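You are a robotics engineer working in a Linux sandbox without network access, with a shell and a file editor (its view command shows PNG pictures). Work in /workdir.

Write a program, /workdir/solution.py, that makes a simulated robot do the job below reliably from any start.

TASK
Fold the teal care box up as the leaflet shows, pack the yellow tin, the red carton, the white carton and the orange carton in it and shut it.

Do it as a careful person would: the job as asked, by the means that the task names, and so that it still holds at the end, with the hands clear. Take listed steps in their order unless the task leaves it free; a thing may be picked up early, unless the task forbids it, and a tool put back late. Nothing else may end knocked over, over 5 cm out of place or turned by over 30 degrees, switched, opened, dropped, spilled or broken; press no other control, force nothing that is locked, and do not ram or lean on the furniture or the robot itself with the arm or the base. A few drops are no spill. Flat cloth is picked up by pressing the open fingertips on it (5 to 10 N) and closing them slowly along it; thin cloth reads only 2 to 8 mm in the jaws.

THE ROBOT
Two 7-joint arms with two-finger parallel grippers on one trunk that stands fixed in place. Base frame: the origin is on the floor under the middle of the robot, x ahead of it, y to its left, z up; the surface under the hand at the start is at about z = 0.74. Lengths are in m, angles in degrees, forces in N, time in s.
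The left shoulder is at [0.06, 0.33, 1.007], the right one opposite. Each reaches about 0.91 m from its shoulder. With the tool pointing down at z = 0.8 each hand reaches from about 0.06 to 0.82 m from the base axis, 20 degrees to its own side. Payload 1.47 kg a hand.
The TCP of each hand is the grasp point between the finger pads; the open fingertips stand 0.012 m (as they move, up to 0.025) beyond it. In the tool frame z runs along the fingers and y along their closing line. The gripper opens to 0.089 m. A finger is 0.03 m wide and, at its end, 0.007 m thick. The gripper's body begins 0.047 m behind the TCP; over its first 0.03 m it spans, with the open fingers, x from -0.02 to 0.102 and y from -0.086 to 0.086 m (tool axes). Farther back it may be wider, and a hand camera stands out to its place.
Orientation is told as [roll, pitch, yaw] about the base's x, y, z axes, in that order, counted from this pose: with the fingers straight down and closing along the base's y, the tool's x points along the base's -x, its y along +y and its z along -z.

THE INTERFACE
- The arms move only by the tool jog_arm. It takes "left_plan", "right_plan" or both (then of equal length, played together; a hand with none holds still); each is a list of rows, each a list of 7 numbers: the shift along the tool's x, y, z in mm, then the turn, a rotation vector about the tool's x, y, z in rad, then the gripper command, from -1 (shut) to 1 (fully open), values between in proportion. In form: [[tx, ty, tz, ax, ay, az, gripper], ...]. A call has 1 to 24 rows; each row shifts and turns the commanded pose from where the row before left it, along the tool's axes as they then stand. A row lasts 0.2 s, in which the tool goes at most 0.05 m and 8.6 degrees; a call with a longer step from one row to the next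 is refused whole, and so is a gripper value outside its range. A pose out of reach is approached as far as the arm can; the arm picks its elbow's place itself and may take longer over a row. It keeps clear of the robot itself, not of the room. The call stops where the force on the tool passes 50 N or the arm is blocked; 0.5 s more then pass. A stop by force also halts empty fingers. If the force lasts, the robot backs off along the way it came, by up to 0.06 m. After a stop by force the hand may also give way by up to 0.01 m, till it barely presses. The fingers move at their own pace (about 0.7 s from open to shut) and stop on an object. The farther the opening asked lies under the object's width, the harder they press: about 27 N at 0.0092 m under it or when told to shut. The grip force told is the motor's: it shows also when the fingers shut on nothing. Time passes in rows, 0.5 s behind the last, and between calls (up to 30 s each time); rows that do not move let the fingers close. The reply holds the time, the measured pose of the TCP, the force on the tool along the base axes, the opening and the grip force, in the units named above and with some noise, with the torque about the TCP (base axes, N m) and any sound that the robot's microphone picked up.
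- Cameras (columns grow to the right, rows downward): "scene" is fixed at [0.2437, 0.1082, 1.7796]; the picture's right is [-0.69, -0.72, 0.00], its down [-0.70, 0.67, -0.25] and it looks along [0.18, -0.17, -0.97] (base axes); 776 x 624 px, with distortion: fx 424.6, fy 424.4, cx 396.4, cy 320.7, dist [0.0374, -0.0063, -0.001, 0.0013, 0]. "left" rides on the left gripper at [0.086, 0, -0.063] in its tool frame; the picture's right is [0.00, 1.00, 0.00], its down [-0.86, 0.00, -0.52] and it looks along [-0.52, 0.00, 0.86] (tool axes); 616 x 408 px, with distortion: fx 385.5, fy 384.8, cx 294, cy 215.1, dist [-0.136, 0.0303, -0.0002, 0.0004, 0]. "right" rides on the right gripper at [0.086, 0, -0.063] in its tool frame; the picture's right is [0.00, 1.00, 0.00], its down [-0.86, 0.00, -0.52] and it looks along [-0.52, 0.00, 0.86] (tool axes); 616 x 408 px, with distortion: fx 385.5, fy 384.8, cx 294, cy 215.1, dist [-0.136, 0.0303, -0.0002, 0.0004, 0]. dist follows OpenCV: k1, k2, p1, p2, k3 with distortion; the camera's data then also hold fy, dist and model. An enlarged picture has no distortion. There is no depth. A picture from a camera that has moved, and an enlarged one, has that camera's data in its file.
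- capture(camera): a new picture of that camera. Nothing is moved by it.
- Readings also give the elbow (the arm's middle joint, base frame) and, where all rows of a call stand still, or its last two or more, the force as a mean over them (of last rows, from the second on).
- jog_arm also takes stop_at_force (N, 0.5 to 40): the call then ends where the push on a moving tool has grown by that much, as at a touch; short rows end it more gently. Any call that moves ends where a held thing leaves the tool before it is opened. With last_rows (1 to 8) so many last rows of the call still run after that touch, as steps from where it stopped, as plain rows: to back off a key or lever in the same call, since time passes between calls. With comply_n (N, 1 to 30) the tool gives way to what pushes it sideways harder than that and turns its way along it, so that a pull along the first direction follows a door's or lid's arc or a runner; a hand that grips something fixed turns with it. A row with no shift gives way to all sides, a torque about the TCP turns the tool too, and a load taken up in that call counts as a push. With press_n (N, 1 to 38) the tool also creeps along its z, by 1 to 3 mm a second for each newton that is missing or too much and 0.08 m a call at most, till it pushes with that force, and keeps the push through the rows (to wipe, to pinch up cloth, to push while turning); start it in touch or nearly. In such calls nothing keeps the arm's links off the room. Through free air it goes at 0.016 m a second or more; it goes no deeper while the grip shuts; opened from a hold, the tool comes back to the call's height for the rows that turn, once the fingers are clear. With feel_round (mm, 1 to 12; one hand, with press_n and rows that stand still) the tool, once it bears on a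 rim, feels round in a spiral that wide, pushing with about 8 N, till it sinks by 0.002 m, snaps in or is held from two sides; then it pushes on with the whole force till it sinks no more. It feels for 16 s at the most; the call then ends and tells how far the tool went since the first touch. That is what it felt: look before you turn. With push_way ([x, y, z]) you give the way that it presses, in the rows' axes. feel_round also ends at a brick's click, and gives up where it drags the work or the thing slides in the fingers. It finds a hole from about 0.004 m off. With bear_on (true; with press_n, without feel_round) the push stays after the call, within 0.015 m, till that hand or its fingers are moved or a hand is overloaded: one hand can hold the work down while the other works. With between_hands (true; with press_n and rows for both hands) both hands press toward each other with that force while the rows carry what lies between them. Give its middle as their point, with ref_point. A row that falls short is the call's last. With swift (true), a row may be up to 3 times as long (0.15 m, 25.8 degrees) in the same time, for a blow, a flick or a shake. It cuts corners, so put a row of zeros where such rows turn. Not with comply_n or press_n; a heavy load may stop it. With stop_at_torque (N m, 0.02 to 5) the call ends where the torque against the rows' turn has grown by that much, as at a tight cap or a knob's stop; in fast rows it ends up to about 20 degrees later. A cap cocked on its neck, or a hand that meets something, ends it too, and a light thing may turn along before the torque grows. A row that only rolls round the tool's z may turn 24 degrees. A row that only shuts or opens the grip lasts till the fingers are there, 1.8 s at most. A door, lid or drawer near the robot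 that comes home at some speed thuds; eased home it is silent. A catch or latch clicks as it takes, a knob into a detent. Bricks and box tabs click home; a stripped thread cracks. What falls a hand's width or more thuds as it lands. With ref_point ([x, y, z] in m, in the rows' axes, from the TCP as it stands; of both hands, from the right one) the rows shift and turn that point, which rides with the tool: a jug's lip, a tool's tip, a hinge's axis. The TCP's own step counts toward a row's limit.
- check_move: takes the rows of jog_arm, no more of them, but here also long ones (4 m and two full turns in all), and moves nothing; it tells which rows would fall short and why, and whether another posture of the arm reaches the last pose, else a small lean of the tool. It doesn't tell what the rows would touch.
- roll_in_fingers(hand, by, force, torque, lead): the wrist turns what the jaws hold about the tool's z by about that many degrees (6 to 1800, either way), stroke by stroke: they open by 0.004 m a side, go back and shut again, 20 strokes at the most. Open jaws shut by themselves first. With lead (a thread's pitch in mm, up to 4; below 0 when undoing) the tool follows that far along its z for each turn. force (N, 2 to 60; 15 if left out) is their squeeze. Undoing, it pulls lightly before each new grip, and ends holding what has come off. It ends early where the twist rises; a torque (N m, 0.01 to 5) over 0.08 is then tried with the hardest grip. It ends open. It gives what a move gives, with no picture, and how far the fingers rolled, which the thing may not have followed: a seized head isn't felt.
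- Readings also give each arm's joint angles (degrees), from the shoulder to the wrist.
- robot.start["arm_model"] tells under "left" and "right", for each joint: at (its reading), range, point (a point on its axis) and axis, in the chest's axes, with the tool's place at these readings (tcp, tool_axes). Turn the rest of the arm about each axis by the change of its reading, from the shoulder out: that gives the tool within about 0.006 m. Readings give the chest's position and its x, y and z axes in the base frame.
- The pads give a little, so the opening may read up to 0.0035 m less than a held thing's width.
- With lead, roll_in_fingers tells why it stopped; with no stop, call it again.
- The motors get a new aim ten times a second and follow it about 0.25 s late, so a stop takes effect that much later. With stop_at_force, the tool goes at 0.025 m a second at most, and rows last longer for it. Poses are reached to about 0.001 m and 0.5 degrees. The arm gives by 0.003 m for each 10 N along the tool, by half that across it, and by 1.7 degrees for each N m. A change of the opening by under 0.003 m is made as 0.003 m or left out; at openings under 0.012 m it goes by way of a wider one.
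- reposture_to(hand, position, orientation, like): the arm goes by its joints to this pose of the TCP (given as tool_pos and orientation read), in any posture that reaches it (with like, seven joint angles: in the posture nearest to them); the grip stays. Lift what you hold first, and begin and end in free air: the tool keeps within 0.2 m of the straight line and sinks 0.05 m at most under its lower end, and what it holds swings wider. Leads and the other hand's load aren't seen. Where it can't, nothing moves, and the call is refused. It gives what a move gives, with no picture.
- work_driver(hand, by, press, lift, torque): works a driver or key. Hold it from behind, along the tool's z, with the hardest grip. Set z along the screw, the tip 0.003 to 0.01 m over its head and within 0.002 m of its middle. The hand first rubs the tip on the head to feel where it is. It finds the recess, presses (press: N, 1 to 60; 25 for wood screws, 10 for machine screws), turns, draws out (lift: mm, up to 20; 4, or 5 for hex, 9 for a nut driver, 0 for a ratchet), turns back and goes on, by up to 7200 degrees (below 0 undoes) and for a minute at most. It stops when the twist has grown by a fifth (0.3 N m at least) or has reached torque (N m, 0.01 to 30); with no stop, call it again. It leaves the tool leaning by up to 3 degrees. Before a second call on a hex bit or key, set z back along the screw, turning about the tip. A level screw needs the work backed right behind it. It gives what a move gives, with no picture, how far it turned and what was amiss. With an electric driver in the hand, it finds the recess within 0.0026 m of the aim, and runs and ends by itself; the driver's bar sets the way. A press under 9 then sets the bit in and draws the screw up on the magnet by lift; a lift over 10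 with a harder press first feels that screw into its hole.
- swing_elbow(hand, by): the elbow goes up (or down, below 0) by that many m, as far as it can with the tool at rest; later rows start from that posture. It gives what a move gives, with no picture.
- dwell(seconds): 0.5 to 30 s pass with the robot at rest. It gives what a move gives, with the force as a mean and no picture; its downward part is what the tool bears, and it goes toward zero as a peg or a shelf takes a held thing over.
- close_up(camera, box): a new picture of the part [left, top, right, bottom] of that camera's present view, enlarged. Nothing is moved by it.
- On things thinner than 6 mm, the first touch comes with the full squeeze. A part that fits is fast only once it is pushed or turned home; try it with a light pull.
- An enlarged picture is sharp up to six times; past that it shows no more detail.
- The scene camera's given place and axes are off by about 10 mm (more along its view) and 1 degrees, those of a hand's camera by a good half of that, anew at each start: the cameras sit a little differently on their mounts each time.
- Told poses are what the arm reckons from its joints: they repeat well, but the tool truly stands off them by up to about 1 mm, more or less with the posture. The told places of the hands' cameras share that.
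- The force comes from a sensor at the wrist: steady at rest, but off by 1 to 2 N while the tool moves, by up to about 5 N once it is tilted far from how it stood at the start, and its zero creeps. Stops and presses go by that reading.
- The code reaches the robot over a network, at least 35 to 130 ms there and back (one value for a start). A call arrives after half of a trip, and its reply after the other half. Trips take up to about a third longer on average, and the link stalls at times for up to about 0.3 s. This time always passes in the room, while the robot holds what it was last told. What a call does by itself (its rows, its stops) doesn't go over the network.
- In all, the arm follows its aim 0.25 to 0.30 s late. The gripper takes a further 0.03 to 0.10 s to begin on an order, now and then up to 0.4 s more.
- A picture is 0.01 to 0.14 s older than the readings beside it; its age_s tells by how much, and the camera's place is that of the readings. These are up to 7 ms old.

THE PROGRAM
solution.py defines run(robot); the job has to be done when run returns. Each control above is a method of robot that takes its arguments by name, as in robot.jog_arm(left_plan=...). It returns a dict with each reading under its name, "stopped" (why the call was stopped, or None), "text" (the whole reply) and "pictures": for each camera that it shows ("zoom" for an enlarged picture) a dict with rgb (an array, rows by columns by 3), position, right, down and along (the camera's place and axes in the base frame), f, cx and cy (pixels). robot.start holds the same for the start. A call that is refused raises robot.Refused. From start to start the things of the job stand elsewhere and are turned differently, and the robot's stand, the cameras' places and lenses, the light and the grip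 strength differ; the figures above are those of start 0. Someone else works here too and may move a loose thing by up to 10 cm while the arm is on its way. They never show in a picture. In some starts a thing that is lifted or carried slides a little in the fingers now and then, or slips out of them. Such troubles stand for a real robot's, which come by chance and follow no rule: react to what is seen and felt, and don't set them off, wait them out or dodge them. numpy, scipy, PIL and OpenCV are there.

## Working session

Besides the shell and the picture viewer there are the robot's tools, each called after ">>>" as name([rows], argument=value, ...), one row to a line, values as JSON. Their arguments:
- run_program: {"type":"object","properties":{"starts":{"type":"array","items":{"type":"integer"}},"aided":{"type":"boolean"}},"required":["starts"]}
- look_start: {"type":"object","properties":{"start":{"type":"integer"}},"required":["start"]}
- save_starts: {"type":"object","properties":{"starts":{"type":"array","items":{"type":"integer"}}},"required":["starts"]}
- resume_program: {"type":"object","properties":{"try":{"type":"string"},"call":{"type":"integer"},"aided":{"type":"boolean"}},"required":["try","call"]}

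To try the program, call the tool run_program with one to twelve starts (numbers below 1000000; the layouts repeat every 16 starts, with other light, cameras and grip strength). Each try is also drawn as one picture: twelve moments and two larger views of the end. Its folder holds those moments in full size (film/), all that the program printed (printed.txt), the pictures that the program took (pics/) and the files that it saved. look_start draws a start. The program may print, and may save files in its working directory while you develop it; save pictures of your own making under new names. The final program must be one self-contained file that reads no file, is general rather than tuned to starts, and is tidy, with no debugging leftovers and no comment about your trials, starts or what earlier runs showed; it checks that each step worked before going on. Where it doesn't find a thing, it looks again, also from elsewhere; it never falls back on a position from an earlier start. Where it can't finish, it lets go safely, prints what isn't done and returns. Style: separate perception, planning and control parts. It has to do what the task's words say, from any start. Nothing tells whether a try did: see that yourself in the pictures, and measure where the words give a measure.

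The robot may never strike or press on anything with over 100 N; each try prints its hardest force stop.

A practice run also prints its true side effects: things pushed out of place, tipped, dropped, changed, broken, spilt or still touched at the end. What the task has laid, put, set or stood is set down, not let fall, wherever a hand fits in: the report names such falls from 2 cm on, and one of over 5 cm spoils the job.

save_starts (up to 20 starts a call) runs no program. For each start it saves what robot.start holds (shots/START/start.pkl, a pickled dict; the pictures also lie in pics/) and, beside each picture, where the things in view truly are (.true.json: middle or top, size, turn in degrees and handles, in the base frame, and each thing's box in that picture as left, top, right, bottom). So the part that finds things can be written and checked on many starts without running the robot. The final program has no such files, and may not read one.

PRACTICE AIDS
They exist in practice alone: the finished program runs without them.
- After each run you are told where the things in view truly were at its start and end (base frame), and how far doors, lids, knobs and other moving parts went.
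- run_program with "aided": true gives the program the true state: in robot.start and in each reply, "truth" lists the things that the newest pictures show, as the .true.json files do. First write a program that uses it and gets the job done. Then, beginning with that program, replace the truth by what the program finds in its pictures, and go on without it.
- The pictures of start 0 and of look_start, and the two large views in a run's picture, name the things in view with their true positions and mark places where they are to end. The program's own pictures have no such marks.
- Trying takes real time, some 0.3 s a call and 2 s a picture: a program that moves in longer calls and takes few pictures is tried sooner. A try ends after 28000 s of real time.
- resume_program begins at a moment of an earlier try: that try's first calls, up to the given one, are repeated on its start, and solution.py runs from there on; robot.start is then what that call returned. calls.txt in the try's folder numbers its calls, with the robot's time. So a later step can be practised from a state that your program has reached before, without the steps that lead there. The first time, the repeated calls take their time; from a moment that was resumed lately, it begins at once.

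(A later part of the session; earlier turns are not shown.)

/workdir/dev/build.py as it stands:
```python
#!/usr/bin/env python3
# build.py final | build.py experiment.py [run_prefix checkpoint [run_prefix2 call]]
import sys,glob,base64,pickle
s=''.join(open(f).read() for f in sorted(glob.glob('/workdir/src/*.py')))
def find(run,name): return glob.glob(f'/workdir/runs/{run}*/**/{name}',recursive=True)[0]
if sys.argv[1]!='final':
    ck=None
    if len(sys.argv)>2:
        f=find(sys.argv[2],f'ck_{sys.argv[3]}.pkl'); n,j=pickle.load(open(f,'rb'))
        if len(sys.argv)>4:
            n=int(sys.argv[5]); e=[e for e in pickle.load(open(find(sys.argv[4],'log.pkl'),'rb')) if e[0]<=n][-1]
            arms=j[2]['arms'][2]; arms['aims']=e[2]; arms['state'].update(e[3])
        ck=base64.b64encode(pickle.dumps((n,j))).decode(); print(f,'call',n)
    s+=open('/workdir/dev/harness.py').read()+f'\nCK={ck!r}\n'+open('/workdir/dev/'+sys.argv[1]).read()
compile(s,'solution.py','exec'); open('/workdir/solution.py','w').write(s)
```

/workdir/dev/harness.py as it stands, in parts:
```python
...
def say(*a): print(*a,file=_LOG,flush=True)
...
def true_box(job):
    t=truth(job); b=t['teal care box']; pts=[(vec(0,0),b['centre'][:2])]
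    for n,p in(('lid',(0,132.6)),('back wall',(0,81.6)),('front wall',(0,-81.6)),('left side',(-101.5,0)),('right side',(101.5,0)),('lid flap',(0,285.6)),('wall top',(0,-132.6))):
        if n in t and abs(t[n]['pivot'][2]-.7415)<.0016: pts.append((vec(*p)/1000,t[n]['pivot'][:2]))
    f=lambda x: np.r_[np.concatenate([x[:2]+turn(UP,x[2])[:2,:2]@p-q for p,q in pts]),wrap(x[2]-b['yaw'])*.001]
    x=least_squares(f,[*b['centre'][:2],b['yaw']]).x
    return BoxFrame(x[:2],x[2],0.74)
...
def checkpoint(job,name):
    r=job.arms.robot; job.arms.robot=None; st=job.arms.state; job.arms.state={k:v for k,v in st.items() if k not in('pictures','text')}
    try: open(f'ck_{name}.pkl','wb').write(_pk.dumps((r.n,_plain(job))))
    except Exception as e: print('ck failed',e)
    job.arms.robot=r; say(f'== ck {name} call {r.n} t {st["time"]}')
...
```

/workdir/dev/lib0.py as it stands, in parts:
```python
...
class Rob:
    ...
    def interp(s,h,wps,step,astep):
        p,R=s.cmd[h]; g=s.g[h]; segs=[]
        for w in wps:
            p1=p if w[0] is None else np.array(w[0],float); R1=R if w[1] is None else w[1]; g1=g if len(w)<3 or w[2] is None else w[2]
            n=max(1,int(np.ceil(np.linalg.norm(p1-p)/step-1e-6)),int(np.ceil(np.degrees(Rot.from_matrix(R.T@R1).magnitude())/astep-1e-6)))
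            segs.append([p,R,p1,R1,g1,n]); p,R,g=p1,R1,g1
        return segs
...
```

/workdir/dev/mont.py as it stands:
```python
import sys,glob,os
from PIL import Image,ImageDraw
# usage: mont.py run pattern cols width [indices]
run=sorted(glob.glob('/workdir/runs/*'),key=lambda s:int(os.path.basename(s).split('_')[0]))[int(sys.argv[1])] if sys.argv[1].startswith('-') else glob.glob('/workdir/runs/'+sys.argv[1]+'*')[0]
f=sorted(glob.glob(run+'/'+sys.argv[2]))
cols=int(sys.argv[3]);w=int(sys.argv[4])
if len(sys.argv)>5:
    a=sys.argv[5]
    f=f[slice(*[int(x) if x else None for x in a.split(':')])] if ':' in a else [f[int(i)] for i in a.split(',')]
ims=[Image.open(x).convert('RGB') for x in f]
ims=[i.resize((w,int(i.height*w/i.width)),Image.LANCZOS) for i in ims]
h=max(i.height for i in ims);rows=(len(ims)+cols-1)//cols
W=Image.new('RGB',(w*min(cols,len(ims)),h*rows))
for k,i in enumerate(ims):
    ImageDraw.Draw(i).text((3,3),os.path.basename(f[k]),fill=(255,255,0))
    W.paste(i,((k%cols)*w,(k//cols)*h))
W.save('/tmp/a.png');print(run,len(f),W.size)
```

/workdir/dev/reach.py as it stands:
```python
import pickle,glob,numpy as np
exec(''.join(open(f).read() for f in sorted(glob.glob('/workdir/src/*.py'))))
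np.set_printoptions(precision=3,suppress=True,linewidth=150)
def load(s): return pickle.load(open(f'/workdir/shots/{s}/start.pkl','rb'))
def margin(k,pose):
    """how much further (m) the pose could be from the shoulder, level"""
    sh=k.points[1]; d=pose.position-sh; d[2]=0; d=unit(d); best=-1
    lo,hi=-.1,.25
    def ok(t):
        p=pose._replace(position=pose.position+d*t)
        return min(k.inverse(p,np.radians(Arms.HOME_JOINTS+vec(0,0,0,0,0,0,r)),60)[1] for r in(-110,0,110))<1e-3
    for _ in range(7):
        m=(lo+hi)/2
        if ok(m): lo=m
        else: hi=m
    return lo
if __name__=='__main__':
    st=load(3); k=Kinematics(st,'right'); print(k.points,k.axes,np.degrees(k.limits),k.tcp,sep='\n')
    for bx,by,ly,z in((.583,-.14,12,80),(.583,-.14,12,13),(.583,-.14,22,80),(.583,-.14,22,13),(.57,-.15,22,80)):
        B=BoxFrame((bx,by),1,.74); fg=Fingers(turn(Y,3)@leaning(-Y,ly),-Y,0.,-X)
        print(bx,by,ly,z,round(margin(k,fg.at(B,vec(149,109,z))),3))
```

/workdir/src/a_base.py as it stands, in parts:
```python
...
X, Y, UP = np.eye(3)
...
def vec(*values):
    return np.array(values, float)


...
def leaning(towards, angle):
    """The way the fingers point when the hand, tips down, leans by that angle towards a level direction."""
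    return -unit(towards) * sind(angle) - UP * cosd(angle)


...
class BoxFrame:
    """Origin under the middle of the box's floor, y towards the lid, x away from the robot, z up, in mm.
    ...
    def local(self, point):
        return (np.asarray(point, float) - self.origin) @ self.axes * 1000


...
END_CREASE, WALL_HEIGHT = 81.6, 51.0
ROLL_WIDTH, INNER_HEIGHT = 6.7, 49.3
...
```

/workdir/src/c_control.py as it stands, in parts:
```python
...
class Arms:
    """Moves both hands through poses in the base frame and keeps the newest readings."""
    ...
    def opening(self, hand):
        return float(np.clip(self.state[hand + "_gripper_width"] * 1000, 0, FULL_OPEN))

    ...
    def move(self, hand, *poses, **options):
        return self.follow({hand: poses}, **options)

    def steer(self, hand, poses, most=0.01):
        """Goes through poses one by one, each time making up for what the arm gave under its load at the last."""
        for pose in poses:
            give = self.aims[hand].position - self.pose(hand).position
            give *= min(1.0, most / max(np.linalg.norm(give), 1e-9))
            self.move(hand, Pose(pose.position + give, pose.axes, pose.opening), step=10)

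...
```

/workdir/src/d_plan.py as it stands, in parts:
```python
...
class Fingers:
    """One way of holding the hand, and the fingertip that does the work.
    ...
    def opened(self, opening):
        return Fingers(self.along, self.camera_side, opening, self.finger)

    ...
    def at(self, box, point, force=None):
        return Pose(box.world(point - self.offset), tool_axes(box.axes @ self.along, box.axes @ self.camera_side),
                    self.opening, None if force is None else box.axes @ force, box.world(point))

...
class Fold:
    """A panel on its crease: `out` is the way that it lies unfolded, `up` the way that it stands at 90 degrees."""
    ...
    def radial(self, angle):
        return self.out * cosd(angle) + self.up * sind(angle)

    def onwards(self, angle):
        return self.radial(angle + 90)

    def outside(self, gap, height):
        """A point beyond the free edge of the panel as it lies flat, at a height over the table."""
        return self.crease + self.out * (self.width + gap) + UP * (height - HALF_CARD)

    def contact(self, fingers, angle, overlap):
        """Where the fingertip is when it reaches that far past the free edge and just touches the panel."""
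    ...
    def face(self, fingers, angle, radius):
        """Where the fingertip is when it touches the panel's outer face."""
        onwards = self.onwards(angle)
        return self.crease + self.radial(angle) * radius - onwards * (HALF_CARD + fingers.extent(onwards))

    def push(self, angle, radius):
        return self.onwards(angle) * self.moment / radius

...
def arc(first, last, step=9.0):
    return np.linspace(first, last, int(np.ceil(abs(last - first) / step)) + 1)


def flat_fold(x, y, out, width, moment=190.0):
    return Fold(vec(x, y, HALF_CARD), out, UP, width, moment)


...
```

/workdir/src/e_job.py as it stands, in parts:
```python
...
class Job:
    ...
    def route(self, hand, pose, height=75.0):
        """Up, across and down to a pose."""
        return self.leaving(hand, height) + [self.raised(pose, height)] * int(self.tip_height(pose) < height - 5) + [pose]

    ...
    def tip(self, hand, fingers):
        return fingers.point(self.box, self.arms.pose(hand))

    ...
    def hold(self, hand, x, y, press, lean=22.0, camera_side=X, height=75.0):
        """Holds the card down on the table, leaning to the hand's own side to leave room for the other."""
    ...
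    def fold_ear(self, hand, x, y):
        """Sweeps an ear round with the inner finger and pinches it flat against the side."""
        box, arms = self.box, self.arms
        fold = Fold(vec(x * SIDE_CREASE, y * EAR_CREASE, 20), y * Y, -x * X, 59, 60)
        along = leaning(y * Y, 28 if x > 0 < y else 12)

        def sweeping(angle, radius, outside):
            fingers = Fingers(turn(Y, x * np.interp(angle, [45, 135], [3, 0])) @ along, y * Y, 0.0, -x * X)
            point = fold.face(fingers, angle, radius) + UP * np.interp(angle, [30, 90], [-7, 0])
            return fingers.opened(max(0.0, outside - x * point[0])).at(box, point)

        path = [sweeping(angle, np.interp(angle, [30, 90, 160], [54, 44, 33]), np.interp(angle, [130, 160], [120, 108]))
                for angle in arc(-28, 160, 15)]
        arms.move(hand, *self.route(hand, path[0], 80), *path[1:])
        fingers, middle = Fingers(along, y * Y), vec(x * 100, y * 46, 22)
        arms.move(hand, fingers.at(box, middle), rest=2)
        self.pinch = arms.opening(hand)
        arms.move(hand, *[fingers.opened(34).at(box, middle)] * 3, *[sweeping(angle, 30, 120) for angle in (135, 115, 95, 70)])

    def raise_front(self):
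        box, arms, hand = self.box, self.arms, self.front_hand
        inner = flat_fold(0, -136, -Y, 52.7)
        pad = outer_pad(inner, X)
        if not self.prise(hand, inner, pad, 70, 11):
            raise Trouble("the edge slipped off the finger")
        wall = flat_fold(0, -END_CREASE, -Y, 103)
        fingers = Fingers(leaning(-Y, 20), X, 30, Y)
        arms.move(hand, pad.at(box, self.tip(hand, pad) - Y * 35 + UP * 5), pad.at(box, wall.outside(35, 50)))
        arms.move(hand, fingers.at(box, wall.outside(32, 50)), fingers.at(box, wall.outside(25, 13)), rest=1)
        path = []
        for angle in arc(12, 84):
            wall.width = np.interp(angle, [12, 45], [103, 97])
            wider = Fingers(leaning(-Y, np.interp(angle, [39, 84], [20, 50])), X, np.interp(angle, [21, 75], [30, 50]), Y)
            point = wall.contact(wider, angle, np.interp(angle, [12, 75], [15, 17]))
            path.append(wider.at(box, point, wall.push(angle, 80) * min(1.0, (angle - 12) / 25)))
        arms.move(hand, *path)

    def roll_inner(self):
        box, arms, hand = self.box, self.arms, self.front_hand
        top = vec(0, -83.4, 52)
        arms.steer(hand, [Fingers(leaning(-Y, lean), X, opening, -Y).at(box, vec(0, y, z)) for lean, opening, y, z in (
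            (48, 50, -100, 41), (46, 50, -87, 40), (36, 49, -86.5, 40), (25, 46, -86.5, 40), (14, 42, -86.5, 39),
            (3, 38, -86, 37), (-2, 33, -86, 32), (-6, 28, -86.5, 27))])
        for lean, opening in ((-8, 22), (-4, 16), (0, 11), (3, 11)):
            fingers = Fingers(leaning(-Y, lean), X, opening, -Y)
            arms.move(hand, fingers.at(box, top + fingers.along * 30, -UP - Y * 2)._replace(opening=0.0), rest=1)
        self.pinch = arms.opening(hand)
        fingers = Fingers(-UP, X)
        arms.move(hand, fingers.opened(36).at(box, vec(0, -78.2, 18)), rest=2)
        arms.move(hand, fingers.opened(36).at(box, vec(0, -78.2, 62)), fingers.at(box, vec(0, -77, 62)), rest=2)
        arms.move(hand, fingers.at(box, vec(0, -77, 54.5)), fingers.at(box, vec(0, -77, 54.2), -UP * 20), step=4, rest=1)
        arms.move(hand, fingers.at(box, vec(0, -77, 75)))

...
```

>>> resume_program(try="032_start3", call=38, aided=true)

```text
start 3: the program ran to its end; ended at 139 s after 27 calls; force stops 0; side effects: care box is still touched; care box inner is still touched; picture: runs/034_start3/film.png
truly, at the start (base frame, m): teal care box middle [0.612, -0.19, 0.741], turned 3.0 degrees; yellow tin middle [0.72, 0.224, 0.75], turned 55.0 degrees; teal care box inside top [0.612, -0.188, 0.743], turned 3.0 degrees; red carton middle [0.524, 0.265, 0.75], turned 102.0 degrees; white carton middle [0.505, -0.397, 0.749], turned 117.0 degrees; orange carton middle [0.712, -0.453, 0.75], turned 111.0 degrees; teal care box left front ear middle [0.49, -0.304, 0.741], turned to -0.0 degrees (shut 90.0, open 0.0); teal care box inner wall middle [0.62, -0.354, 0.741], turned to -0.0 degrees (shut 90.0, open 0.0); teal care box wall top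 middle [0.619, -0.326, 0.741], turned to -0.0 degrees (shut 90.0, open 0.0); teal care box front wall middle [0.617, -0.297, 0.741], turned to -0.0 degrees (shut 90.0, open 0.0); teal care box left lid wing middle [0.485, 0.017, 0.741], turned to 0.0 degrees (shut 90.0, open 0.0); teal care box lid flap middle [0.597, 0.116, 0.741], turned to 0.0 degrees (shut 90.0, open 0.0); teal care box left side middle [0.485, -0.196, 0.741], turned to 0.0 degrees (shut 90.0, open 0.0); teal care box lid middle [0.602, 0.019, 0.741], turned to 0.0 degrees (shut 90.0, open 0.0); teal care box left back ear middle [0.48, -0.09, 0.741], turned to 0.0 degrees (shut 90.0, open 0.0); teal care box right front ear middle [0.744, -0.291, 0.741], turned to -0.0 degrees (shut 90.0, open 0.0)
truly, at the end (base frame, m): teal care box middle [0.584, -0.139, 0.741], turned 1.0 degrees; yellow tin middle [0.72, 0.224, 0.75], turned 55.0 degrees; teal care box inside top [0.583, -0.138, 0.743], turned 1.0 degrees; red carton middle [0.524, 0.265, 0.75], turned 102.0 degrees; white carton middle [0.505, -0.397, 0.749], turned 117.0 degrees; orange carton middle [0.712, -0.453, 0.75], turned 111.0 degrees; teal care box inner wall middle [0.585, -0.21, 0.816], turned to 40.7 degrees (shut 90.0, open 0.0); teal care box wall top middle [0.585, -0.229, 0.795], turned to 16.2 degrees (shut 90.0, open 0.0); teal care box back wall middle [0.581, -0.032, 0.742], turned to 0.3 degrees (shut 90.0, open 0.0); teal care box front wall middle [0.585, -0.225, 0.767], turned to 80.6 degrees (shut 90.0, open 0.0); teal care box right back ear middle [0.661, -0.06, 0.773], turned to 90.8 degrees (shut 90.0, open 0.0); teal care box left back ear middle [0.502, -0.063, 0.773], turned to 89.7 degrees (shut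 90.0, open 0.0); teal care box right front ear middle [0.664, -0.215, 0.773], turned to 92.0 degrees (shut 90.0, open 0.0); teal care box left front ear middle [0.507, -0.219, 0.773], turned to 90.2 degrees (shut 90.0, open 0.0); teal care box right side middle [0.691, -0.137, 0.766], turned to 76.6 degrees (shut 90.0, open 0.0); teal care box left side middle [0.476, -0.142, 0.766], turned to 77.1 degrees (shut 90.0, open 0.0)
truly, parts that move: teal care box left front ear turns from 90 (shut) to 0 (open) degrees: -0 at the start, -0 to 116.9 on the way, 90.2 at the end; teal care box inner wall turns from 90 (shut) to 0 (open) degrees: -0 at the start, -0 to 69.8 on the way, 40.7 at the end; teal care box wall top turns from 90 (shut) to 0 (open) degrees: -0 at the start, -0 to 31.7 on the way, 16.2 at the end; teal care box front wall turns from 90 (shut) to 0 (open) degrees: -0 at the start, -0.1 to 96.1 on the way, 80.6 at the end; teal care box left lid wing turns from 90 (shut) to 0 (open) degrees: 0 at the start, 0 to 0 on the way, 0 at the end; teal care box lid flap turns from 90 (shut) to 0 (open) degrees: 0 at the start, 0 to 0 on the way, 0 at the end; teal care box left side turns from 90 (shut) to 0 (open) degrees: 0 at the start, 0 to 78 on the way, 77.1 at the end; teal care box lid turns from 90 (shut) to 0 (open) degrees: 0 at the start, 0 to 0 on the way, 0 at the end
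```

```bash
cd /workdir && dev/l 5
```

```text
/workdir/runs/034_start3
43 110s raise_front |F [0.2 -176.2 53.3] F[0.2 -0.2 -0.4] w89 | iw=15 wt=9
44 112s raise_front |F [0.0 -224.9 7.2] F[-0.1 -0.1 -0.1] w30 |
45 114s raise_front |F [0.9 -109.5 63.2] F[-0.8 -2.6 1.4] w52 | fw=37 iw=41 wt=32
== ck front call 45 t 113.9
46 115s steer<roll_inner |F [1.1 -83.6 61.5] F[1.9 -2.1 3.3] w52 | fw=72 iw=36
47 116s steer<roll_inner |F [-1.3 -69.4 55.8] F[0.9 -2.6 1.6] w49 | fw=94 iw=29 lfe=107 rfe=106 wt=24
48 117s steer<roll_inner |F [-0.4 -65.7 55.4] F[0.2 -2.2 2.7] w49 | iw=33 lfe=113 rfe=112 wt=28
49 118s steer<roll_inner |F [0.2 -64.6 54.4] F[-4.8 -2.8 11.8] w48 | fw=96 iw=39 lfe=117 ls=74 rfe=114 wt=31
50 120s steer<roll_inner |F [3.1 -58.7 52.0] F[-1.5 6.1 17.7] w48 | fw=94 iw=48 lfe=116 rfe=113 wt=29
51 122s steer<roll_inner! |F [0.3 -68.8 36.6] F[-0.2 -0.7 4.7] w42 | fw=92 iw=37 lfe=101 rfe=100 rs=76 wt=26
   ! ['stopped in row 2 (right hand): the held thing left the tool; the commanded pose is now the measured one']
52 123s steer<roll_inner |L [0.5 38.8 8.3] F[-1.0 3.0 28.5] w0 | ls=75
53 124s steer<roll_inner |F [0.1 -70.2 32.9] F[2.0 1.3 6.8] w43 | fw=89 iw=42 lfe=98 rfe=97 wt=28
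54 126s steer<roll_inner |F [-0.1 -70.3 31.9] F[0.9 0.6 7.2] w40 | iw=48 lfe=100 rfe=99
55 126s steer<roll_inner |F [0.5 -69.9 29.9] F[-0.5 2.6 13.3] w39 | fw=92 iw=55 lfe=104 ls=77 rfe=102 rs=77 wt=24
56 128s roll_inner |F [0.5 -72.4 28.2] F[-5.7 3.8 16.3] w39 | fw=90 iw=66 lfe=101 rfe=99 wt=19
57 128s roll_inner |F [0.7 -77.9 26.3] F[-3.9 -0.3 13.4] w39 | fw=83 iw=70 lfe=91 rfe=89 wt=22
58 130s roll_inner |F [0.8 -78.9 25.3] F[-0.9 -0.2 9.0] w39 | fw=81 lfe=88 rfe=87 wt=23
59 131s roll_inner |F [1.2 -78.9 25.1] F[-0.2 -0.9 8.3] w37 |
60 132s roll_inner! |F [1.5 -73.6 23.7] F[-1.3 -0.3 5.0] w41 | fw=88 iw=64 lfe=96 rfe=96
   ! ['stopped in row 2 (right hand): the held thing left the tool; the commanded pose is now the measured one']
61 134s roll_inner |L [0.7 38.8 8.3] F[-0.9 3.0 28.9] w0 | iw=62
62 135s roll_inner |F [1.4 -74.9 23.2] F[-2.1 2.0 9.6] w42 | iw=67 lfe=94 rfe=94
63 136s roll_inner |F [0.4 -78.4 60.7] F[-1.1 -0.9 3.5] w16 | fw=83 iw=44 lfe=90 rfe=92 wt=18
64 138s roll_inner |F [1.3 -76.7 59.9] F[-3.3 0.4 32.2] w0 | fw=90 iw=55 lfe=92 rfe=94 wt=21 d[1 1] 0
65 139s roll_inner |F [0.4 -78.5 73.8] F[-0.2 -0.7 1.0] w0 | fw=81 iw=41 lfe=90 rfe=92 wt=16
pinch 37.199999999999996 clicks 0
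== ck seated call 65 t 139.3
```

```bash
cd /workdir && ls runs/034_start3/film; python3 - <<'E'
import cv2,glob,numpy as np
fs=sorted(glob.glob('/workdir/runs/034_start3/film/*.png'))
print(cv2.imread(fs[0]).shape)
E
python3 dev/mont.py 034 'film/*.png' 3 520 2,3,4,5,6,7
```

```text
00_98s.png
01_104s.png
02_104s.png
03_110s.png
04_116s.png
05_116s.png
06_123s.png
07_123s.png
08_131s.png
09_138s.png
10_138s.png
11_139s.png
(400, 640, 3)
/workdir/runs/034_start3 6 (1560, 650)
```

View /tmp/a.png

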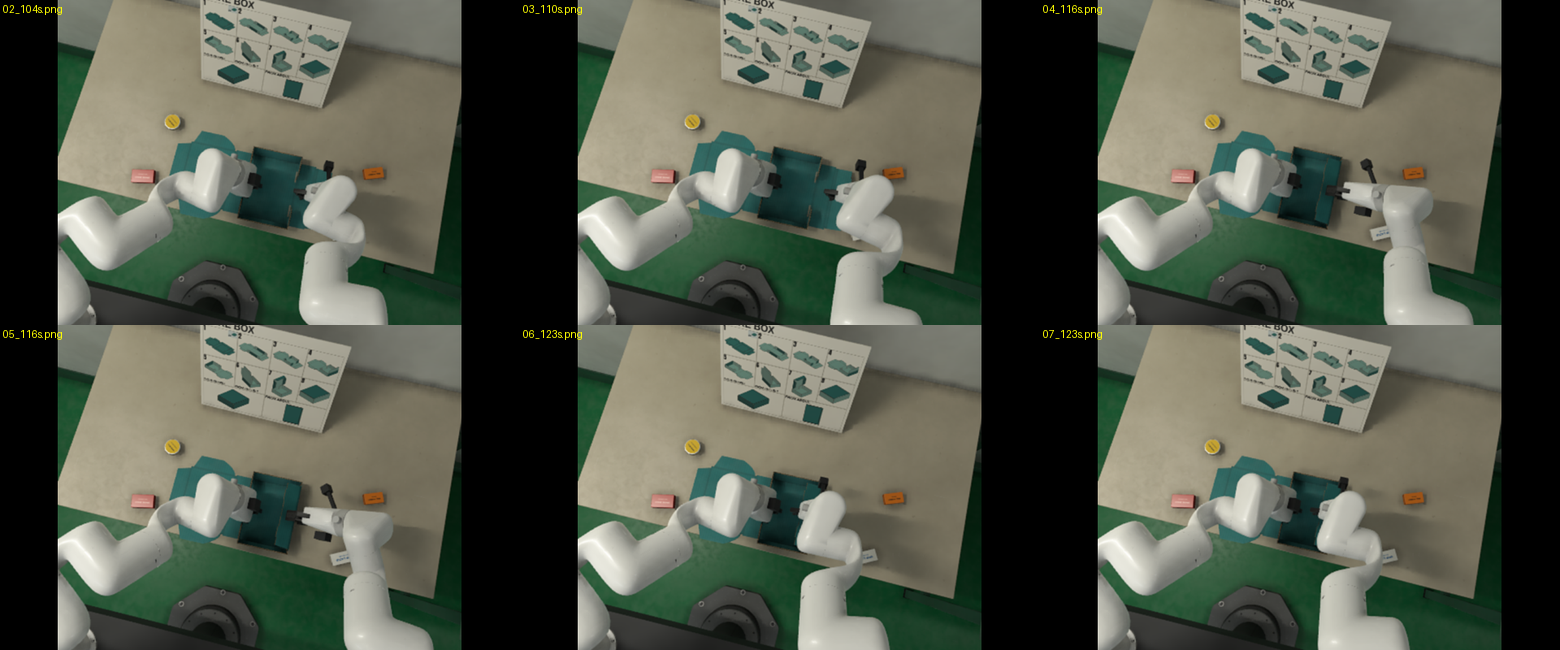

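```bash
cd /workdir
python3 - <<'E'
s=open('src/e_job.py').read()
a=s.index("        path = [sweeping(angle, np.interp"); b=s.index("    def raise_front")
s=s[:a]+'''        path = [sweeping(angle, np.interp(angle, [30, 90, 160], [54, 44, 33]), np.interp(angle, [130, 160], [120, 108]))
                for angle in arc(-28, 160 if y > 0 else 132, 15)]
        arms.move(hand, *self.route(hand, path[0], 80), *path[1:])
        self.pinch = None
        if y < 0:
            return arms.move(hand, *[sweeping(angle, 36, 120) for angle in (115, 95, 75, 55)])
        fingers, middle = Fingers(along, y * Y), vec(x * 100, y * 46, 22)
        arms.move(hand, fingers.at(box, middle), rest=2)
        self.pinch = arms.opening(hand)
        arms.move(hand, *[fingers.opened(34).at(box, middle)] * 3, *[sweeping(angle, 30, 120) for angle in (135, 115, 95, 70)])

'''+s[b:]
s=s.replace("np.interp(angle, [21, 75], [30, 50])","np.interp(angle, [21, 75], [30, 46])").replace("np.interp(angle, [12, 75], [15, 17]))","np.interp(angle, [12, 75], [15, 21]))")
s=s.replace("(48, 50, -100, 41), (46, 50, -87, 40), (36, 49, -86.5, 40), (25, 46, -86.5, 40), (14, 42, -86.5, 39),","(48, 46, -102, 41), (40, 46, -91, 41), (32, 45, -88, 40), (24, 43, -86.5, 40), (14, 40, -86, 39),").replace("(3, 38, -86, 37), (-2, 33","(3, 36, -86, 37), (-2, 32")
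open('src/e_job.py','w').write(s)
E
cat > dev/x8.py <<'E'
def experiment(job):
    a=job.arms; job.box=true_box(job); F,L=job.front_hand,job.lid_hand
    for x in(-1,1): job.fold_ear(F,x,-1)
    job.hold(F,0,-38,25,25,-Y)
    for x in(-1,1): job.fold_ear(L,x,1); say(job.pinch)
    job.hold(L,0,38,25,25,Y,80)
    job.box=B=true_box(job); checkpoint(job,'ears')
    job.raise_front(); checkpoint(job,'front')
    job.roll_inner(); say('pinch',job.pinch,'clicks',a.clicks)
    job.box=B=true_box(job); checkpoint(job,'seated')
E
python3 dev/build.py x8.py 026 sides
```

```text
/workdir/runs/026_start3/ck_sides.pkl call 21
```

>>> resume_program(try="026_start3", call=21, aided=true)

```text
start 3: the program ran to its end; ended at 118 s after 30 calls; force stops 1, the hardest at 56 N; side effects: care box is still touched; care box inner is still touched; picture: runs/035_start3/film.png
truly, at the start (base frame, m): teal care box middle [0.612, -0.19, 0.741], turned 3.0 degrees; yellow tin middle [0.72, 0.224, 0.75], turned 55.0 degrees; teal care box inside top [0.612, -0.188, 0.743], turned 3.0 degrees; red carton middle [0.524, 0.265, 0.75], turned 102.0 degrees; white carton middle [0.505, -0.397, 0.749], turned 117.0 degrees; orange carton middle [0.712, -0.453, 0.75], turned 111.0 degrees; teal care box left front ear middle [0.49, -0.304, 0.741], turned to -0.0 degrees (shut 90.0, open 0.0); teal care box inner wall middle [0.62, -0.354, 0.741], turned to -0.0 degrees (shut 90.0, open 0.0); teal care box wall top middle [0.619, -0.326, 0.741], turned to -0.0 degrees (shut 90.0, open 0.0); teal care box front wall middle [0.617, -0.297, 0.741], turned to -0.0 degrees (shut 90.0, open 0.0); teal care box left lid wing middle [0.485, 0.017, 0.741], turned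 to 0.0 degrees (shut 90.0, open 0.0); teal care box lid flap middle [0.597, 0.116, 0.741], turned to 0.0 degrees (shut 90.0, open 0.0); teal care box left side middle [0.485, -0.196, 0.741], turned to 0.0 degrees (shut 90.0, open 0.0); teal care box lid middle [0.602, 0.019, 0.741], turned to 0.0 degrees (shut 90.0, open 0.0); teal care box left back ear middle [0.48, -0.09, 0.741], turned to 0.0 degrees (shut 90.0, open 0.0); teal care box right front ear middle [0.744, -0.291, 0.741], turned to -0.0 degrees (shut 90.0, open 0.0)
truly, at the end (base frame, m): teal care box middle [0.584, -0.14, 0.741], turned 1.0 degrees; yellow tin middle [0.72, 0.224, 0.75], turned 55.0 degrees; teal care box inside top [0.584, -0.138, 0.743], turned 1.0 degrees; red carton middle [0.524, 0.265, 0.75], turned 102.0 degrees; white carton middle [0.505, -0.397, 0.749], turned 117.0 degrees; orange carton middle [0.712, -0.453, 0.75], turned 111.0 degrees; teal care box inner wall middle [0.585, -0.19, 0.792], turned to 35.3 degrees (shut 90.0, open 0.0); teal care box wall top middle [0.586, -0.218, 0.794], turned to 62.5 degrees (shut 90.0, open 0.0); teal care box front wall middle [0.586, -0.221, 0.767], turned to 90.7 degrees (shut 90.0, open 0.0); teal care box back wall middle [0.581, -0.033, 0.742], turned to 0.1 degrees (shut 90.0, open 0.0); teal care box right back ear middle [0.656, -0.062, 0.769], turned to 93.5 degrees (shut 90.0, open 0.0); teal care box left back ear middle [0.508, -0.063, 0.768], turned to 89.9 degrees (shut 90.0, open 0.0); teal care box right front ear middle [0.661, -0.207, 0.769], turned to 108.0 degrees (shut 90.0, open 0.0); teal care box left front ear middle [0.512, -0.216, 0.768], turned to 97.3 degrees (shut 90.0, open 0.0); teal care box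 right side middle [0.687, -0.137, 0.767], turned to 86.8 degrees (shut 90.0, open 0.0); teal care box left side middle [0.481, -0.142, 0.767], turned to 87.0 degrees (shut 90.0, open 0.0)
truly, parts that move: teal care box left front ear turns from 90 (shut) to 0 (open) degrees: -0 at the start, -12.2 to 132 on the way, 97.3 at the end; teal care box inner wall turns from 90 (shut) to 0 (open) degrees: -0 at the start, -0 to 39 on the way, 35.3 at the end; teal care box wall top turns from 90 (shut) to 0 (open) degrees: -0 at the start, -0 to 62.5 on the way, 62.5 at the end; teal care box front wall turns from 90 (shut) to 0 (open) degrees: -0 at the start, -0.1 to 91 on the way, 90.7 at the end; teal care box left lid wing turns from 90 (shut) to 0 (open) degrees: 0 at the start, 0 to 0.3 on the way, 0.3 at the end; teal care box lid flap turns from 90 (shut) to 0 (open) degrees: 0 at the start, 0 to 0 on the way, 0 at the end; teal care box left side turns from 90 (shut) to 0 (open) degrees: 0 at the start, 0 to 92 on the way, 87 at the end; teal care box lid turns from 90 (shut) to 0 (open) degrees: 0 at the start, -0.4 to 0 on the way, -0.4 at the end
14, 40, -86, 39),
        ^^^^^^^^^^^^^^^^^^^^^^^^^^^^^^^^^^^^^^^^^^^^^^^^^^^^^^^^^^^^^^^^^^^^^^^^^^^^^^^^^^^^^^^^^^^^^^^^^
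        (3, 36, -86, 37), (-2, 32, -86, 32), (-6, 28, -86.5, 27))])
        ^^^^^^^^^^^^^^^^^^^^^^^^^^^^^^^^^^^^^^^^^^^^^^^^^^^^^^^^^^^
  File "solution.py", line 255, in steer
    self.move(hand, Pose(pose.position + give, pose.axes, pose.opening), step=10)
    ~~~~~~~~~^^^^^^^^^^^^^^^^^^^^^^^^^^^^^^^^^^^^^^^^^^^^^^^^^^^^^^^^^^^^^^^^^^^^
  File "solution.py", line 248, in move
    return self.follow({hand: poses}, **options)
           ~~~~~~~~~~~^^^^^^^^^^^^^^^^^^^^^^^^^^
  File "solution.py", line 229, in follow
    raise Trouble("the arm met something: " + why)
<run_path>.Trouble: the arm met something: stopped in row 1 (right hand): the force on the tool passed its limit at 56 N (the readings are from after the stop); the commanded pose is now the measured one
```

```bash
cd /workdir && dev/l | cut -c1-150
```

```text
/workdir/runs/035_start3
22 56s fold_ear |F [-91.9 -62.6 20.5] F[0.2 -0.6 0.0] w54 | lbe=-12 lfe=128 ls=76 rbe=-7 rs=76 d[0 0] 0
23 57s fold_ear |F [-101.6 -114.4 15.5] F[-0.0 -0.2 0.2] w38 | lfe=66 ls=75
24 62s fold_ear |F [92.5 -62.1 20.3] F[-0.0 -0.7 0.3] w54 | rfe=128
25 63s fold_ear |F [101.3 -114.3 15.4] F[0.1 -0.0 -0.1] w38 | rfe=64 rs=74
26 66s hold |F [0.3 -38.0 13.8] F[-0.1 -0.2 -0.2] w0 |
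27 67s hold |F [0.3 -38.8 8.3] F[-0.6 -0.4 25.4] w0 |
28 73s fold_ear |L [-94.1 55.3 20.3] F[0.5 1.2 0.4] w40 | lbe=141 ls=77
29 74s fold_ear |L [-96.9 49.7 20.2] F[-0.5 1.2 -0.7] w24 | lbe=157 ls=82
30 75s fold_ear |L [-98.9 47.5 21.3] F[1.8 2.8 -0.7] w9 | lbe=172 ls=89
31 78s fold_ear |L [-100.1 105.0 17.1] F[0.4 -0.0 0.1] w41 | lbe=90 ls=75
9.1
32 83s fold_ear |L [95.3 49.9 19.8] F[1.1 1.3 0.2] w24 | rbe=155 rs=85
33 84s fold_ear |L [99.0 49.9 20.8] F[-1.1 5.9 -0.2] w9 | rbe=172 rs=89
34 88s fold_ear |L [99.7 102.9 16.4] F[0.7 0.3 0.2] w42 | rbe=94 rs=74
8.7
35 90s hold |L [-0.0 37.6 12.3] F[0.9 0.6 0.3] w0 |
36 92s hold |L [-0.3 37.6 8.4] F[0.3 0.7 26.0] w0 |
== ck ears call 36 t 92.2
37 97s meet_edge<prise |F [0.6 -150.7 6.8] F[0.0 0.0 0.4] w89 |
38 98s meet_edge<prise |F [0.1 -150.6 2.5] F[-0.3 -0.2 2.8] w89 |
39 99s meet_edge<prise |F [-0.0 -143.7 2.9] F[0.4 -8.9 2.0] w89 |
40 102s prise<raise_front |F [0.4 -110.2 52.1] F[0.1 -7.7 8.5] w89 | iw=38 wt=32 d[0 1] 0
41 103s raise_front |F [0.9 -175.9 53.2] F[0.1 0.1 0.0] w89 | iw=13 wt=10
42 104s raise_front |F [0.4 -224.2 8.1] F[-0.2 -0.1 -0.1] w30 |
43 107s raise_front |F [1.2 -110.0 61.7] F[-1.0 -5.6 2.7] w46 | fw=31 iw=37 wt=45
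== ck front call 43 t 106.8
44 108s steer<roll_inner |F [1.2 -84.2 58.8] F[1.8 -3.6 3.8] w46 | fw=59 iw=28 lfe=79 ls=71 rfe=79 rs=71 wt=60
45 110s steer<roll_inner |F [0.6 -71.7 57.5] F[2.0 -2.1 5.2] w48 | fw=72 lfe=97 rfe=97 wt=58
46 111s steer<roll_inner |F [0.8 -66.1 56.1] F[2.0 1.0 10.6] w47 | fw=78 iw=30 lfe=107 ls=73 rfe=107 rs=73
47 112s steer<roll_inner |F [1.1 -61.7 53.8] F[0.0 6.0 18.2] w46 | fw=84 iw=33 lfe=117 ls=76 rfe=117 rs=76 wt=56
48 114s steer<roll_inner |F [0.8 -62.2 49.4] F[-2.8 6.7 19.1] w44 | fw=86 iw=36 lfe=122 ls=85 rfe=123 rs=85 wt=62
49 116s steer<roll_inner |F [1.1 -56.8 48.3] F[-5.9 12.3 26.9] w40 | fw=91 iw=37 lfe=132 ls=92 rfe=133 rs=92
50 117s steer<roll_inner |F [1.8 -56.3 48.9] F[-15.3 14.0 39.5] w36 | iw=39 d[0 0] 0
51 118s steer<roll_inner! |F [2.5 -52.1 51.2] F[-0.7 -1.1 6.3] w28 | iw=35 lfe=103 ls=87 rfe=108 rs=87 d[1 0] 0
   ! ['stopped in row 1 (right hand): the force on the tool passed its limit at 56 N (the readings are from after the stop); the commanded pose is now
```

```bash
cd /workdir && cat > /tmp/r.py <<'E'
import sys; sys.path.insert(0,'/workdir/dev')
from reach import *
np.set_printoptions(precision=1,suppress=True,linewidth=170)
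log=pickle.load(open('/workdir/runs/035_start3/log.pkl','rb'))
B=BoxFrame((0.5836,-0.139),1.3,.74)
for n,name,aims,st in log:
    if n in (42,43,44,45,46,49):
        t={x['name'][14:]:x for x in st['truth']}
        print(n,B.local(st['right_tool_pos']),st['right_orientation'],st['right_gripper_width'],st['right_grip_force'],st['right_ft_torque'])
        for k in('front wall','wall top','inner wall'):
            if k in t: print('    ',k,t[k]['now'],B.local(t[k]['centre']),B.local(t[k]['pivot']),[B.local(h) for h in t[k].get('handles',[])])
E
python3 /tmp/r.py
```

```text
42 [   0.1 -233.4   31.5] [-20.1, -0.1, -178.8] 0.0304 0.0 [0.01, -0.02, -0.01]
     front wall -0.0 [  -0.1 -108.     2. ] [ -0.5 -82.    1. ] []
     wall top 10.4 [  -0.7 -136.     2. ] [  -0.6 -133.     2. ] []
     inner wall 13.3 [  -0.3 -163.    13. ] [  -0.8 -140.     3. ] [array([  -0.6, -178. ,   20. ])]
43 [   0.8 -128.6   76.9] [-49.9, -0.1, -178.7] 0.0456 0.1 [-0.1, 0.01, 0.02]
     front wall 31.0 [   0. -104.   15.] [ -0.5 -82.    1. ] []
     wall top 44.8 [  -0.5 -126.    31. ] [  -0.5 -126.    28. ] []
     inner wall 37.2 [  -0.3 -117.    58. ] [  -0.5 -127.    34. ] [array([  -0.1, -111. ,   73. ])]
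44 [   0.8 -102.3   74.5] [-48.3, 0.1, -178.7] 0.0456 0.2 [0.05, -0.01, -0.05]
     front wall 59.3 [ -0.8 -95.   24. ] [ -0.5 -82.    1. ] []
     wall top 60.0 [  -0. -106.   48.] [  -0.1 -108.    45. ] []
     inner wall 28.2 [ -0.5 -83.   65. ] [   0. -105.   51.] [array([ -0.2, -69. ,  74. ])]
45 [  0.  -87.3  75.1] [-40.5, 0.2, -178.9] 0.0481 0.0 [0.1, -0.01, -0.06]
     front wall 71.9 [ -0.6 -90.   26. ] [ -0.5 -82.    1. ] []
     wall top 58.4 [ -0.8 -95.   53. ] [ -0.8 -98.   50. ] []
     inner wall 28.4 [ -0.2 -70.   64. ] [ -0.7 -93.   55. ] [array([ -0.8, -54. ,  71. ])]
46 [  0.2 -79.2  75.7] [-32.7, 0.5, -178.6] 0.0471 2.9 [0.29, 0.05, -0.12]
     front wall 78.1 [ -0.6 -87.   27. ] [ -0.5 -82.    1. ] []
     wall top 57.3 [ -0.6 -90.   54. ] [ -0.7 -92.   51. ] []
     inner wall 30.0 [ -0. -63.  62.] [ -0.6 -88.   56. ] [array([ -0.7, -47. ,  67. ])]
49 [  0.5 -59.5  72.4] [-5.1, 0.4, -177.9] 0.0401 8.3 [0.77, 0.39, -0.04]
     front wall 91.0 [ -0.5 -82.   27. ] [ -0.5 -82.    1. ] []
     wall top 62.0 [ -0.4 -78.   54. ] [ -0.4 -81.   52. ] []
     inner wall 37.4 [ -0.7 -50.   51. ] [ -0.3 -75.   56. ] [array([ -0.4, -34. ,  48. ])]
```

```bash
cd /workdir && cat > dev/x9.py <<'E'
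def experiment(job):
    a=job.arms; F,L=job.front_hand,job.lid_hand; box=job.box
    a.robot.capture(camera=F)
    a.steer(F, [Fingers(leaning(-Y, 48), X, 46, -Y).at(box, vec(0, -102, 41))])
    a.robot.capture(camera=F)
    a.move(F,Fingers(leaning(-Y, 48), X, 46, -Y).at(box, vec(0, -170, 81)),rest=2)
    a.robot.capture(camera=F)
E
python3 dev/build.py x9.py 035 front
```

```text
/workdir/runs/035_start3/ck_front.pkl call 43
```

>>> resume_program(try="035_start3", call=43, aided=true)

```text
start 3: the program ran to its end; ended at 110 s after 5 calls; force stops 0; side effects: care box is still touched; picture: runs/036_start3/film.png
truly, at the start (base frame, m): teal care box middle [0.612, -0.19, 0.741], turned 3.0 degrees; yellow tin middle [0.72, 0.224, 0.75], turned 55.0 degrees; teal care box inside top [0.612, -0.188, 0.743], turned 3.0 degrees; red carton middle [0.524, 0.265, 0.75], turned 102.0 degrees; white carton middle [0.505, -0.397, 0.749], turned 117.0 degrees; orange carton middle [0.712, -0.453, 0.75], turned 111.0 degrees; teal care box left front ear middle [0.49, -0.304, 0.741], turned to -0.0 degrees (shut 90.0, open 0.0); teal care box inner wall middle [0.62, -0.354, 0.741], turned to -0.0 degrees (shut 90.0, open 0.0); teal care box wall top middle [0.619, -0.326, 0.741], turned to -0.0 degrees (shut 90.0, open 0.0); teal care box front wall middle [0.617, -0.297, 0.741], turned to -0.0 degrees (shut 90.0, open 0.0); teal care box left lid wing middle [0.485, 0.017, 0.741], turned to 0.0 degrees (shut 90.0, open 0.0); teal care box lid flap middle [0.597, 0.116, 0.741], turned to 0.0 degrees (shut 90.0, open 0.0); teal care box left side middle [0.485, -0.196, 0.741], turned to 0.0 degrees (shut 90.0, open 0.0); teal care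 box lid middle [0.602, 0.019, 0.741], turned to 0.0 degrees (shut 90.0, open 0.0); teal care box left back ear middle [0.48, -0.09, 0.741], turned to 0.0 degrees (shut 90.0, open 0.0); teal care box right front ear middle [0.744, -0.291, 0.741], turned to -0.0 degrees (shut 90.0, open 0.0)
truly, at the end (base frame, m): teal care box middle [0.583, -0.139, 0.741], turned 1.0 degrees; yellow tin middle [0.72, 0.224, 0.75], turned 55.0 degrees; teal care box inside top [0.583, -0.138, 0.743], turned 1.0 degrees; red carton middle [0.524, 0.265, 0.75], turned 102.0 degrees; white carton middle [0.505, -0.397, 0.749], turned 117.0 degrees; orange carton middle [0.712, -0.453, 0.75], turned 111.0 degrees; teal care box back wall middle [0.581, -0.032, 0.741], turned to 0.2 degrees (shut 90.0, open 0.0); teal care box inner wall middle [0.586, -0.279, 0.793], turned to 16.7 degrees (shut 90.0, open 0.0); teal care box right back ear middle [0.664, -0.061, 0.775], turned to 93.6 degrees (shut 90.0, open 0.0); teal care box left back ear middle [0.498, -0.063, 0.775], turned to 89.9 degrees (shut 90.0, open 0.0); teal care box wall top middle [0.586, -0.269, 0.767], turned to 28.3 degrees (shut 90.0, open 0.0); teal care box right side middle [0.693, -0.137, 0.766], turned to 70.8 degrees (shut 90.0, open 0.0); teal care box left side middle [0.473, -0.142, 0.766], turned to 70.9 degrees (shut 90.0, open 0.0); teal care box front wall middle [0.586, -0.244, 0.753], turned to 26.2 degrees (shut 90.0, open 0.0); teal care box right front ear middle [0.67, -0.228, 0.774], turned to 63.8 degrees (shut 90.0, open 0.0); teal care box left front ear middle [0.501, -0.231, 0.774], turned to 65.9 degrees (shut 90.0, open 0.0)
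truly, parts that move: teal care box left front ear turns from 90 (shut) to 0 (open) degrees: -0 at the start, -12.2 to 127.7 on the way, 65.9 at the end; teal care box inner wall turns from 90 (shut) to 0 (open) degrees: -0 at the start, -0 to 37.7 on the way, 16.7 at the end; teal care box wall top turns from 90 (shut) to 0 (open) degrees: -0 at the start, -0 to 59.1 on the way, 28.3 at the end; teal care box front wall turns from 90 (shut) to 0 (open) degrees: -0 at the start, -0.1 to 59.8 on the way, 26.2 at the end; teal care box left lid wing turns from 90 (shut) to 0 (open) degrees: 0 at the start, 0 to 0.3 on the way, 0.3 at the end; teal care box lid flap turns from 90 (shut) to 0 (open) degrees: 0 at the start, 0 to 0 on the way, 0 at the end; teal care box left side turns from 90 (shut) to 0 (open) degrees: 0 at the start, 0 to 89.1 on the way, 70.9 at the end; teal care box lid turns from 90 (shut) to 0 (open) degrees: 0 at the start, -0.4 to 0 on the way, -0.2 at the end
```

```bash
cd /workdir && dev/l | cut -c1-150; python3 dev/mont.py 036 'pics/*.png' 3 616
```

```text
/workdir/runs/036_start3
45 108s steer |F [1.1 -84.2 59.0] F[1.4 -3.7 3.7] w46 | fw=60 iw=29 lbe=90 lfe=80 ls=71 rbe=94 rfe=80 rs=71 wt=59 d[0 1] 0
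47 110s  |F [0.4 -154.9 98.9] F[-0.2 0.1 -0.3] w47 | fw=26 iw=17 lfe=66 rfe=64 wt=28
/workdir/runs/036_start3 3 (1848, 408)
```

View /tmp/a.png

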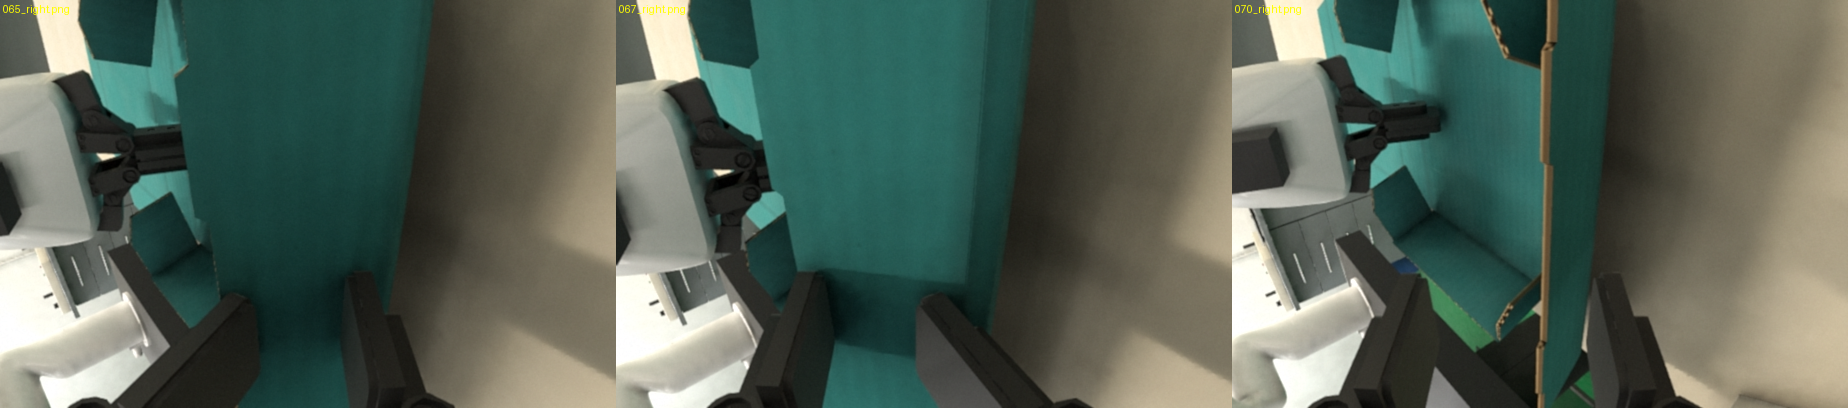

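```bash
cd /workdir
python3 - <<'E'
s=open('src/e_job.py').read()
a=s.index("        wall = flat_fold(0, -END_CREASE"); b=s.index("        self.pinch = arms.opening(hand)\n        fingers = Fingers(-UP, X)")
s=s[:a]+'''        wall = flat_fold(0, -END_CREASE, -Y, 103)
        fingers = Fingers(leaning(-Y, 25), X)
        arms.move(hand, pad.at(box, self.tip(hand, pad) - Y * 35 + UP * 5), pad.at(box, wall.outside(35, 50)))
        arms.move(hand, fingers.at(box, wall.outside(32, 50)), fingers.at(box, wall.outside(25, 8)), rest=1)
        path = []
        for angle in arc(10, 84):
            wall.width = np.interp(angle, [12, 45], [103, 97])
            point = wall.contact(fingers, angle, np.interp(angle, [12, 75], [15, 17]))
            path.append(fingers.at(box, point, wall.push(angle, 80) * min(1.0, (angle - 10) / 25)))
        arms.move(hand, *path)

    def roll_inner(self):
        box, arms, hand = self.box, self.arms, self.front_hand
        path = []
        for angle, y, z, radius in ((55, -95, 56, 36), (65, -87, 58, 35), (80, -83, 58, 35), (95, -80, 57, 35), (110, -78, 56, 35), (125, -77, 55, 35),
                            (140, -76, 55, 35), (152, -75.5, 55, 35), (164, -75.5, 55, 34), (174, -75.5, 55, 33), (182, -75.5, 55, 32)):
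            fingers = Fingers(leaning(-Y, np.interp(angle, [55, 150], [25, -15])), X)
            roll = Fold(vec(0, y, z), UP, Y, INNER_HEIGHT, 250)
            corner = fingers.corners[np.argmax(fingers.corners @ roll.onwards(angle))]
            path.append(fingers.at(box, roll.face(fingers, angle, radius - corner @ roll.radial(angle))))
        arms.steer(hand, path)
        arms.move(hand, fingers.at(box, vec(0, -45, 20)), fingers.at(box, vec(0, -45, 70)))
'''+s[b:]
s=s.replace('''        arms.move(hand, fingers.opened(36).at(box, vec(0, -78.2, 18)), rest=2)
        arms.move(hand, fingers.opened(36).at(box, vec(0, -78.2, 62)), fingers.at(box, vec(0, -77, 62)), rest=2)
''','''        arms.move(hand, fingers.at(box, vec(0, -77, 66)))
''')
open('src/e_job.py','w').write(s)
E
cat > dev/x9.py <<'E'
def experiment(job):
    a=job.arms; job.box=true_box(job); F,L=job.front_hand,job.lid_hand
    job.hold(L,0,55,28,28,Y,20)
    job.raise_front(); checkpoint(job,'front')
    job.roll_inner(); say('pinch',job.pinch,'clicks',a.clicks)
    job.box=B=true_box(job); checkpoint(job,'seated')
E
python3 dev/build.py x9.py 035 ears
```

```text
/workdir/runs/035_start3/ck_ears.pkl call 36
```

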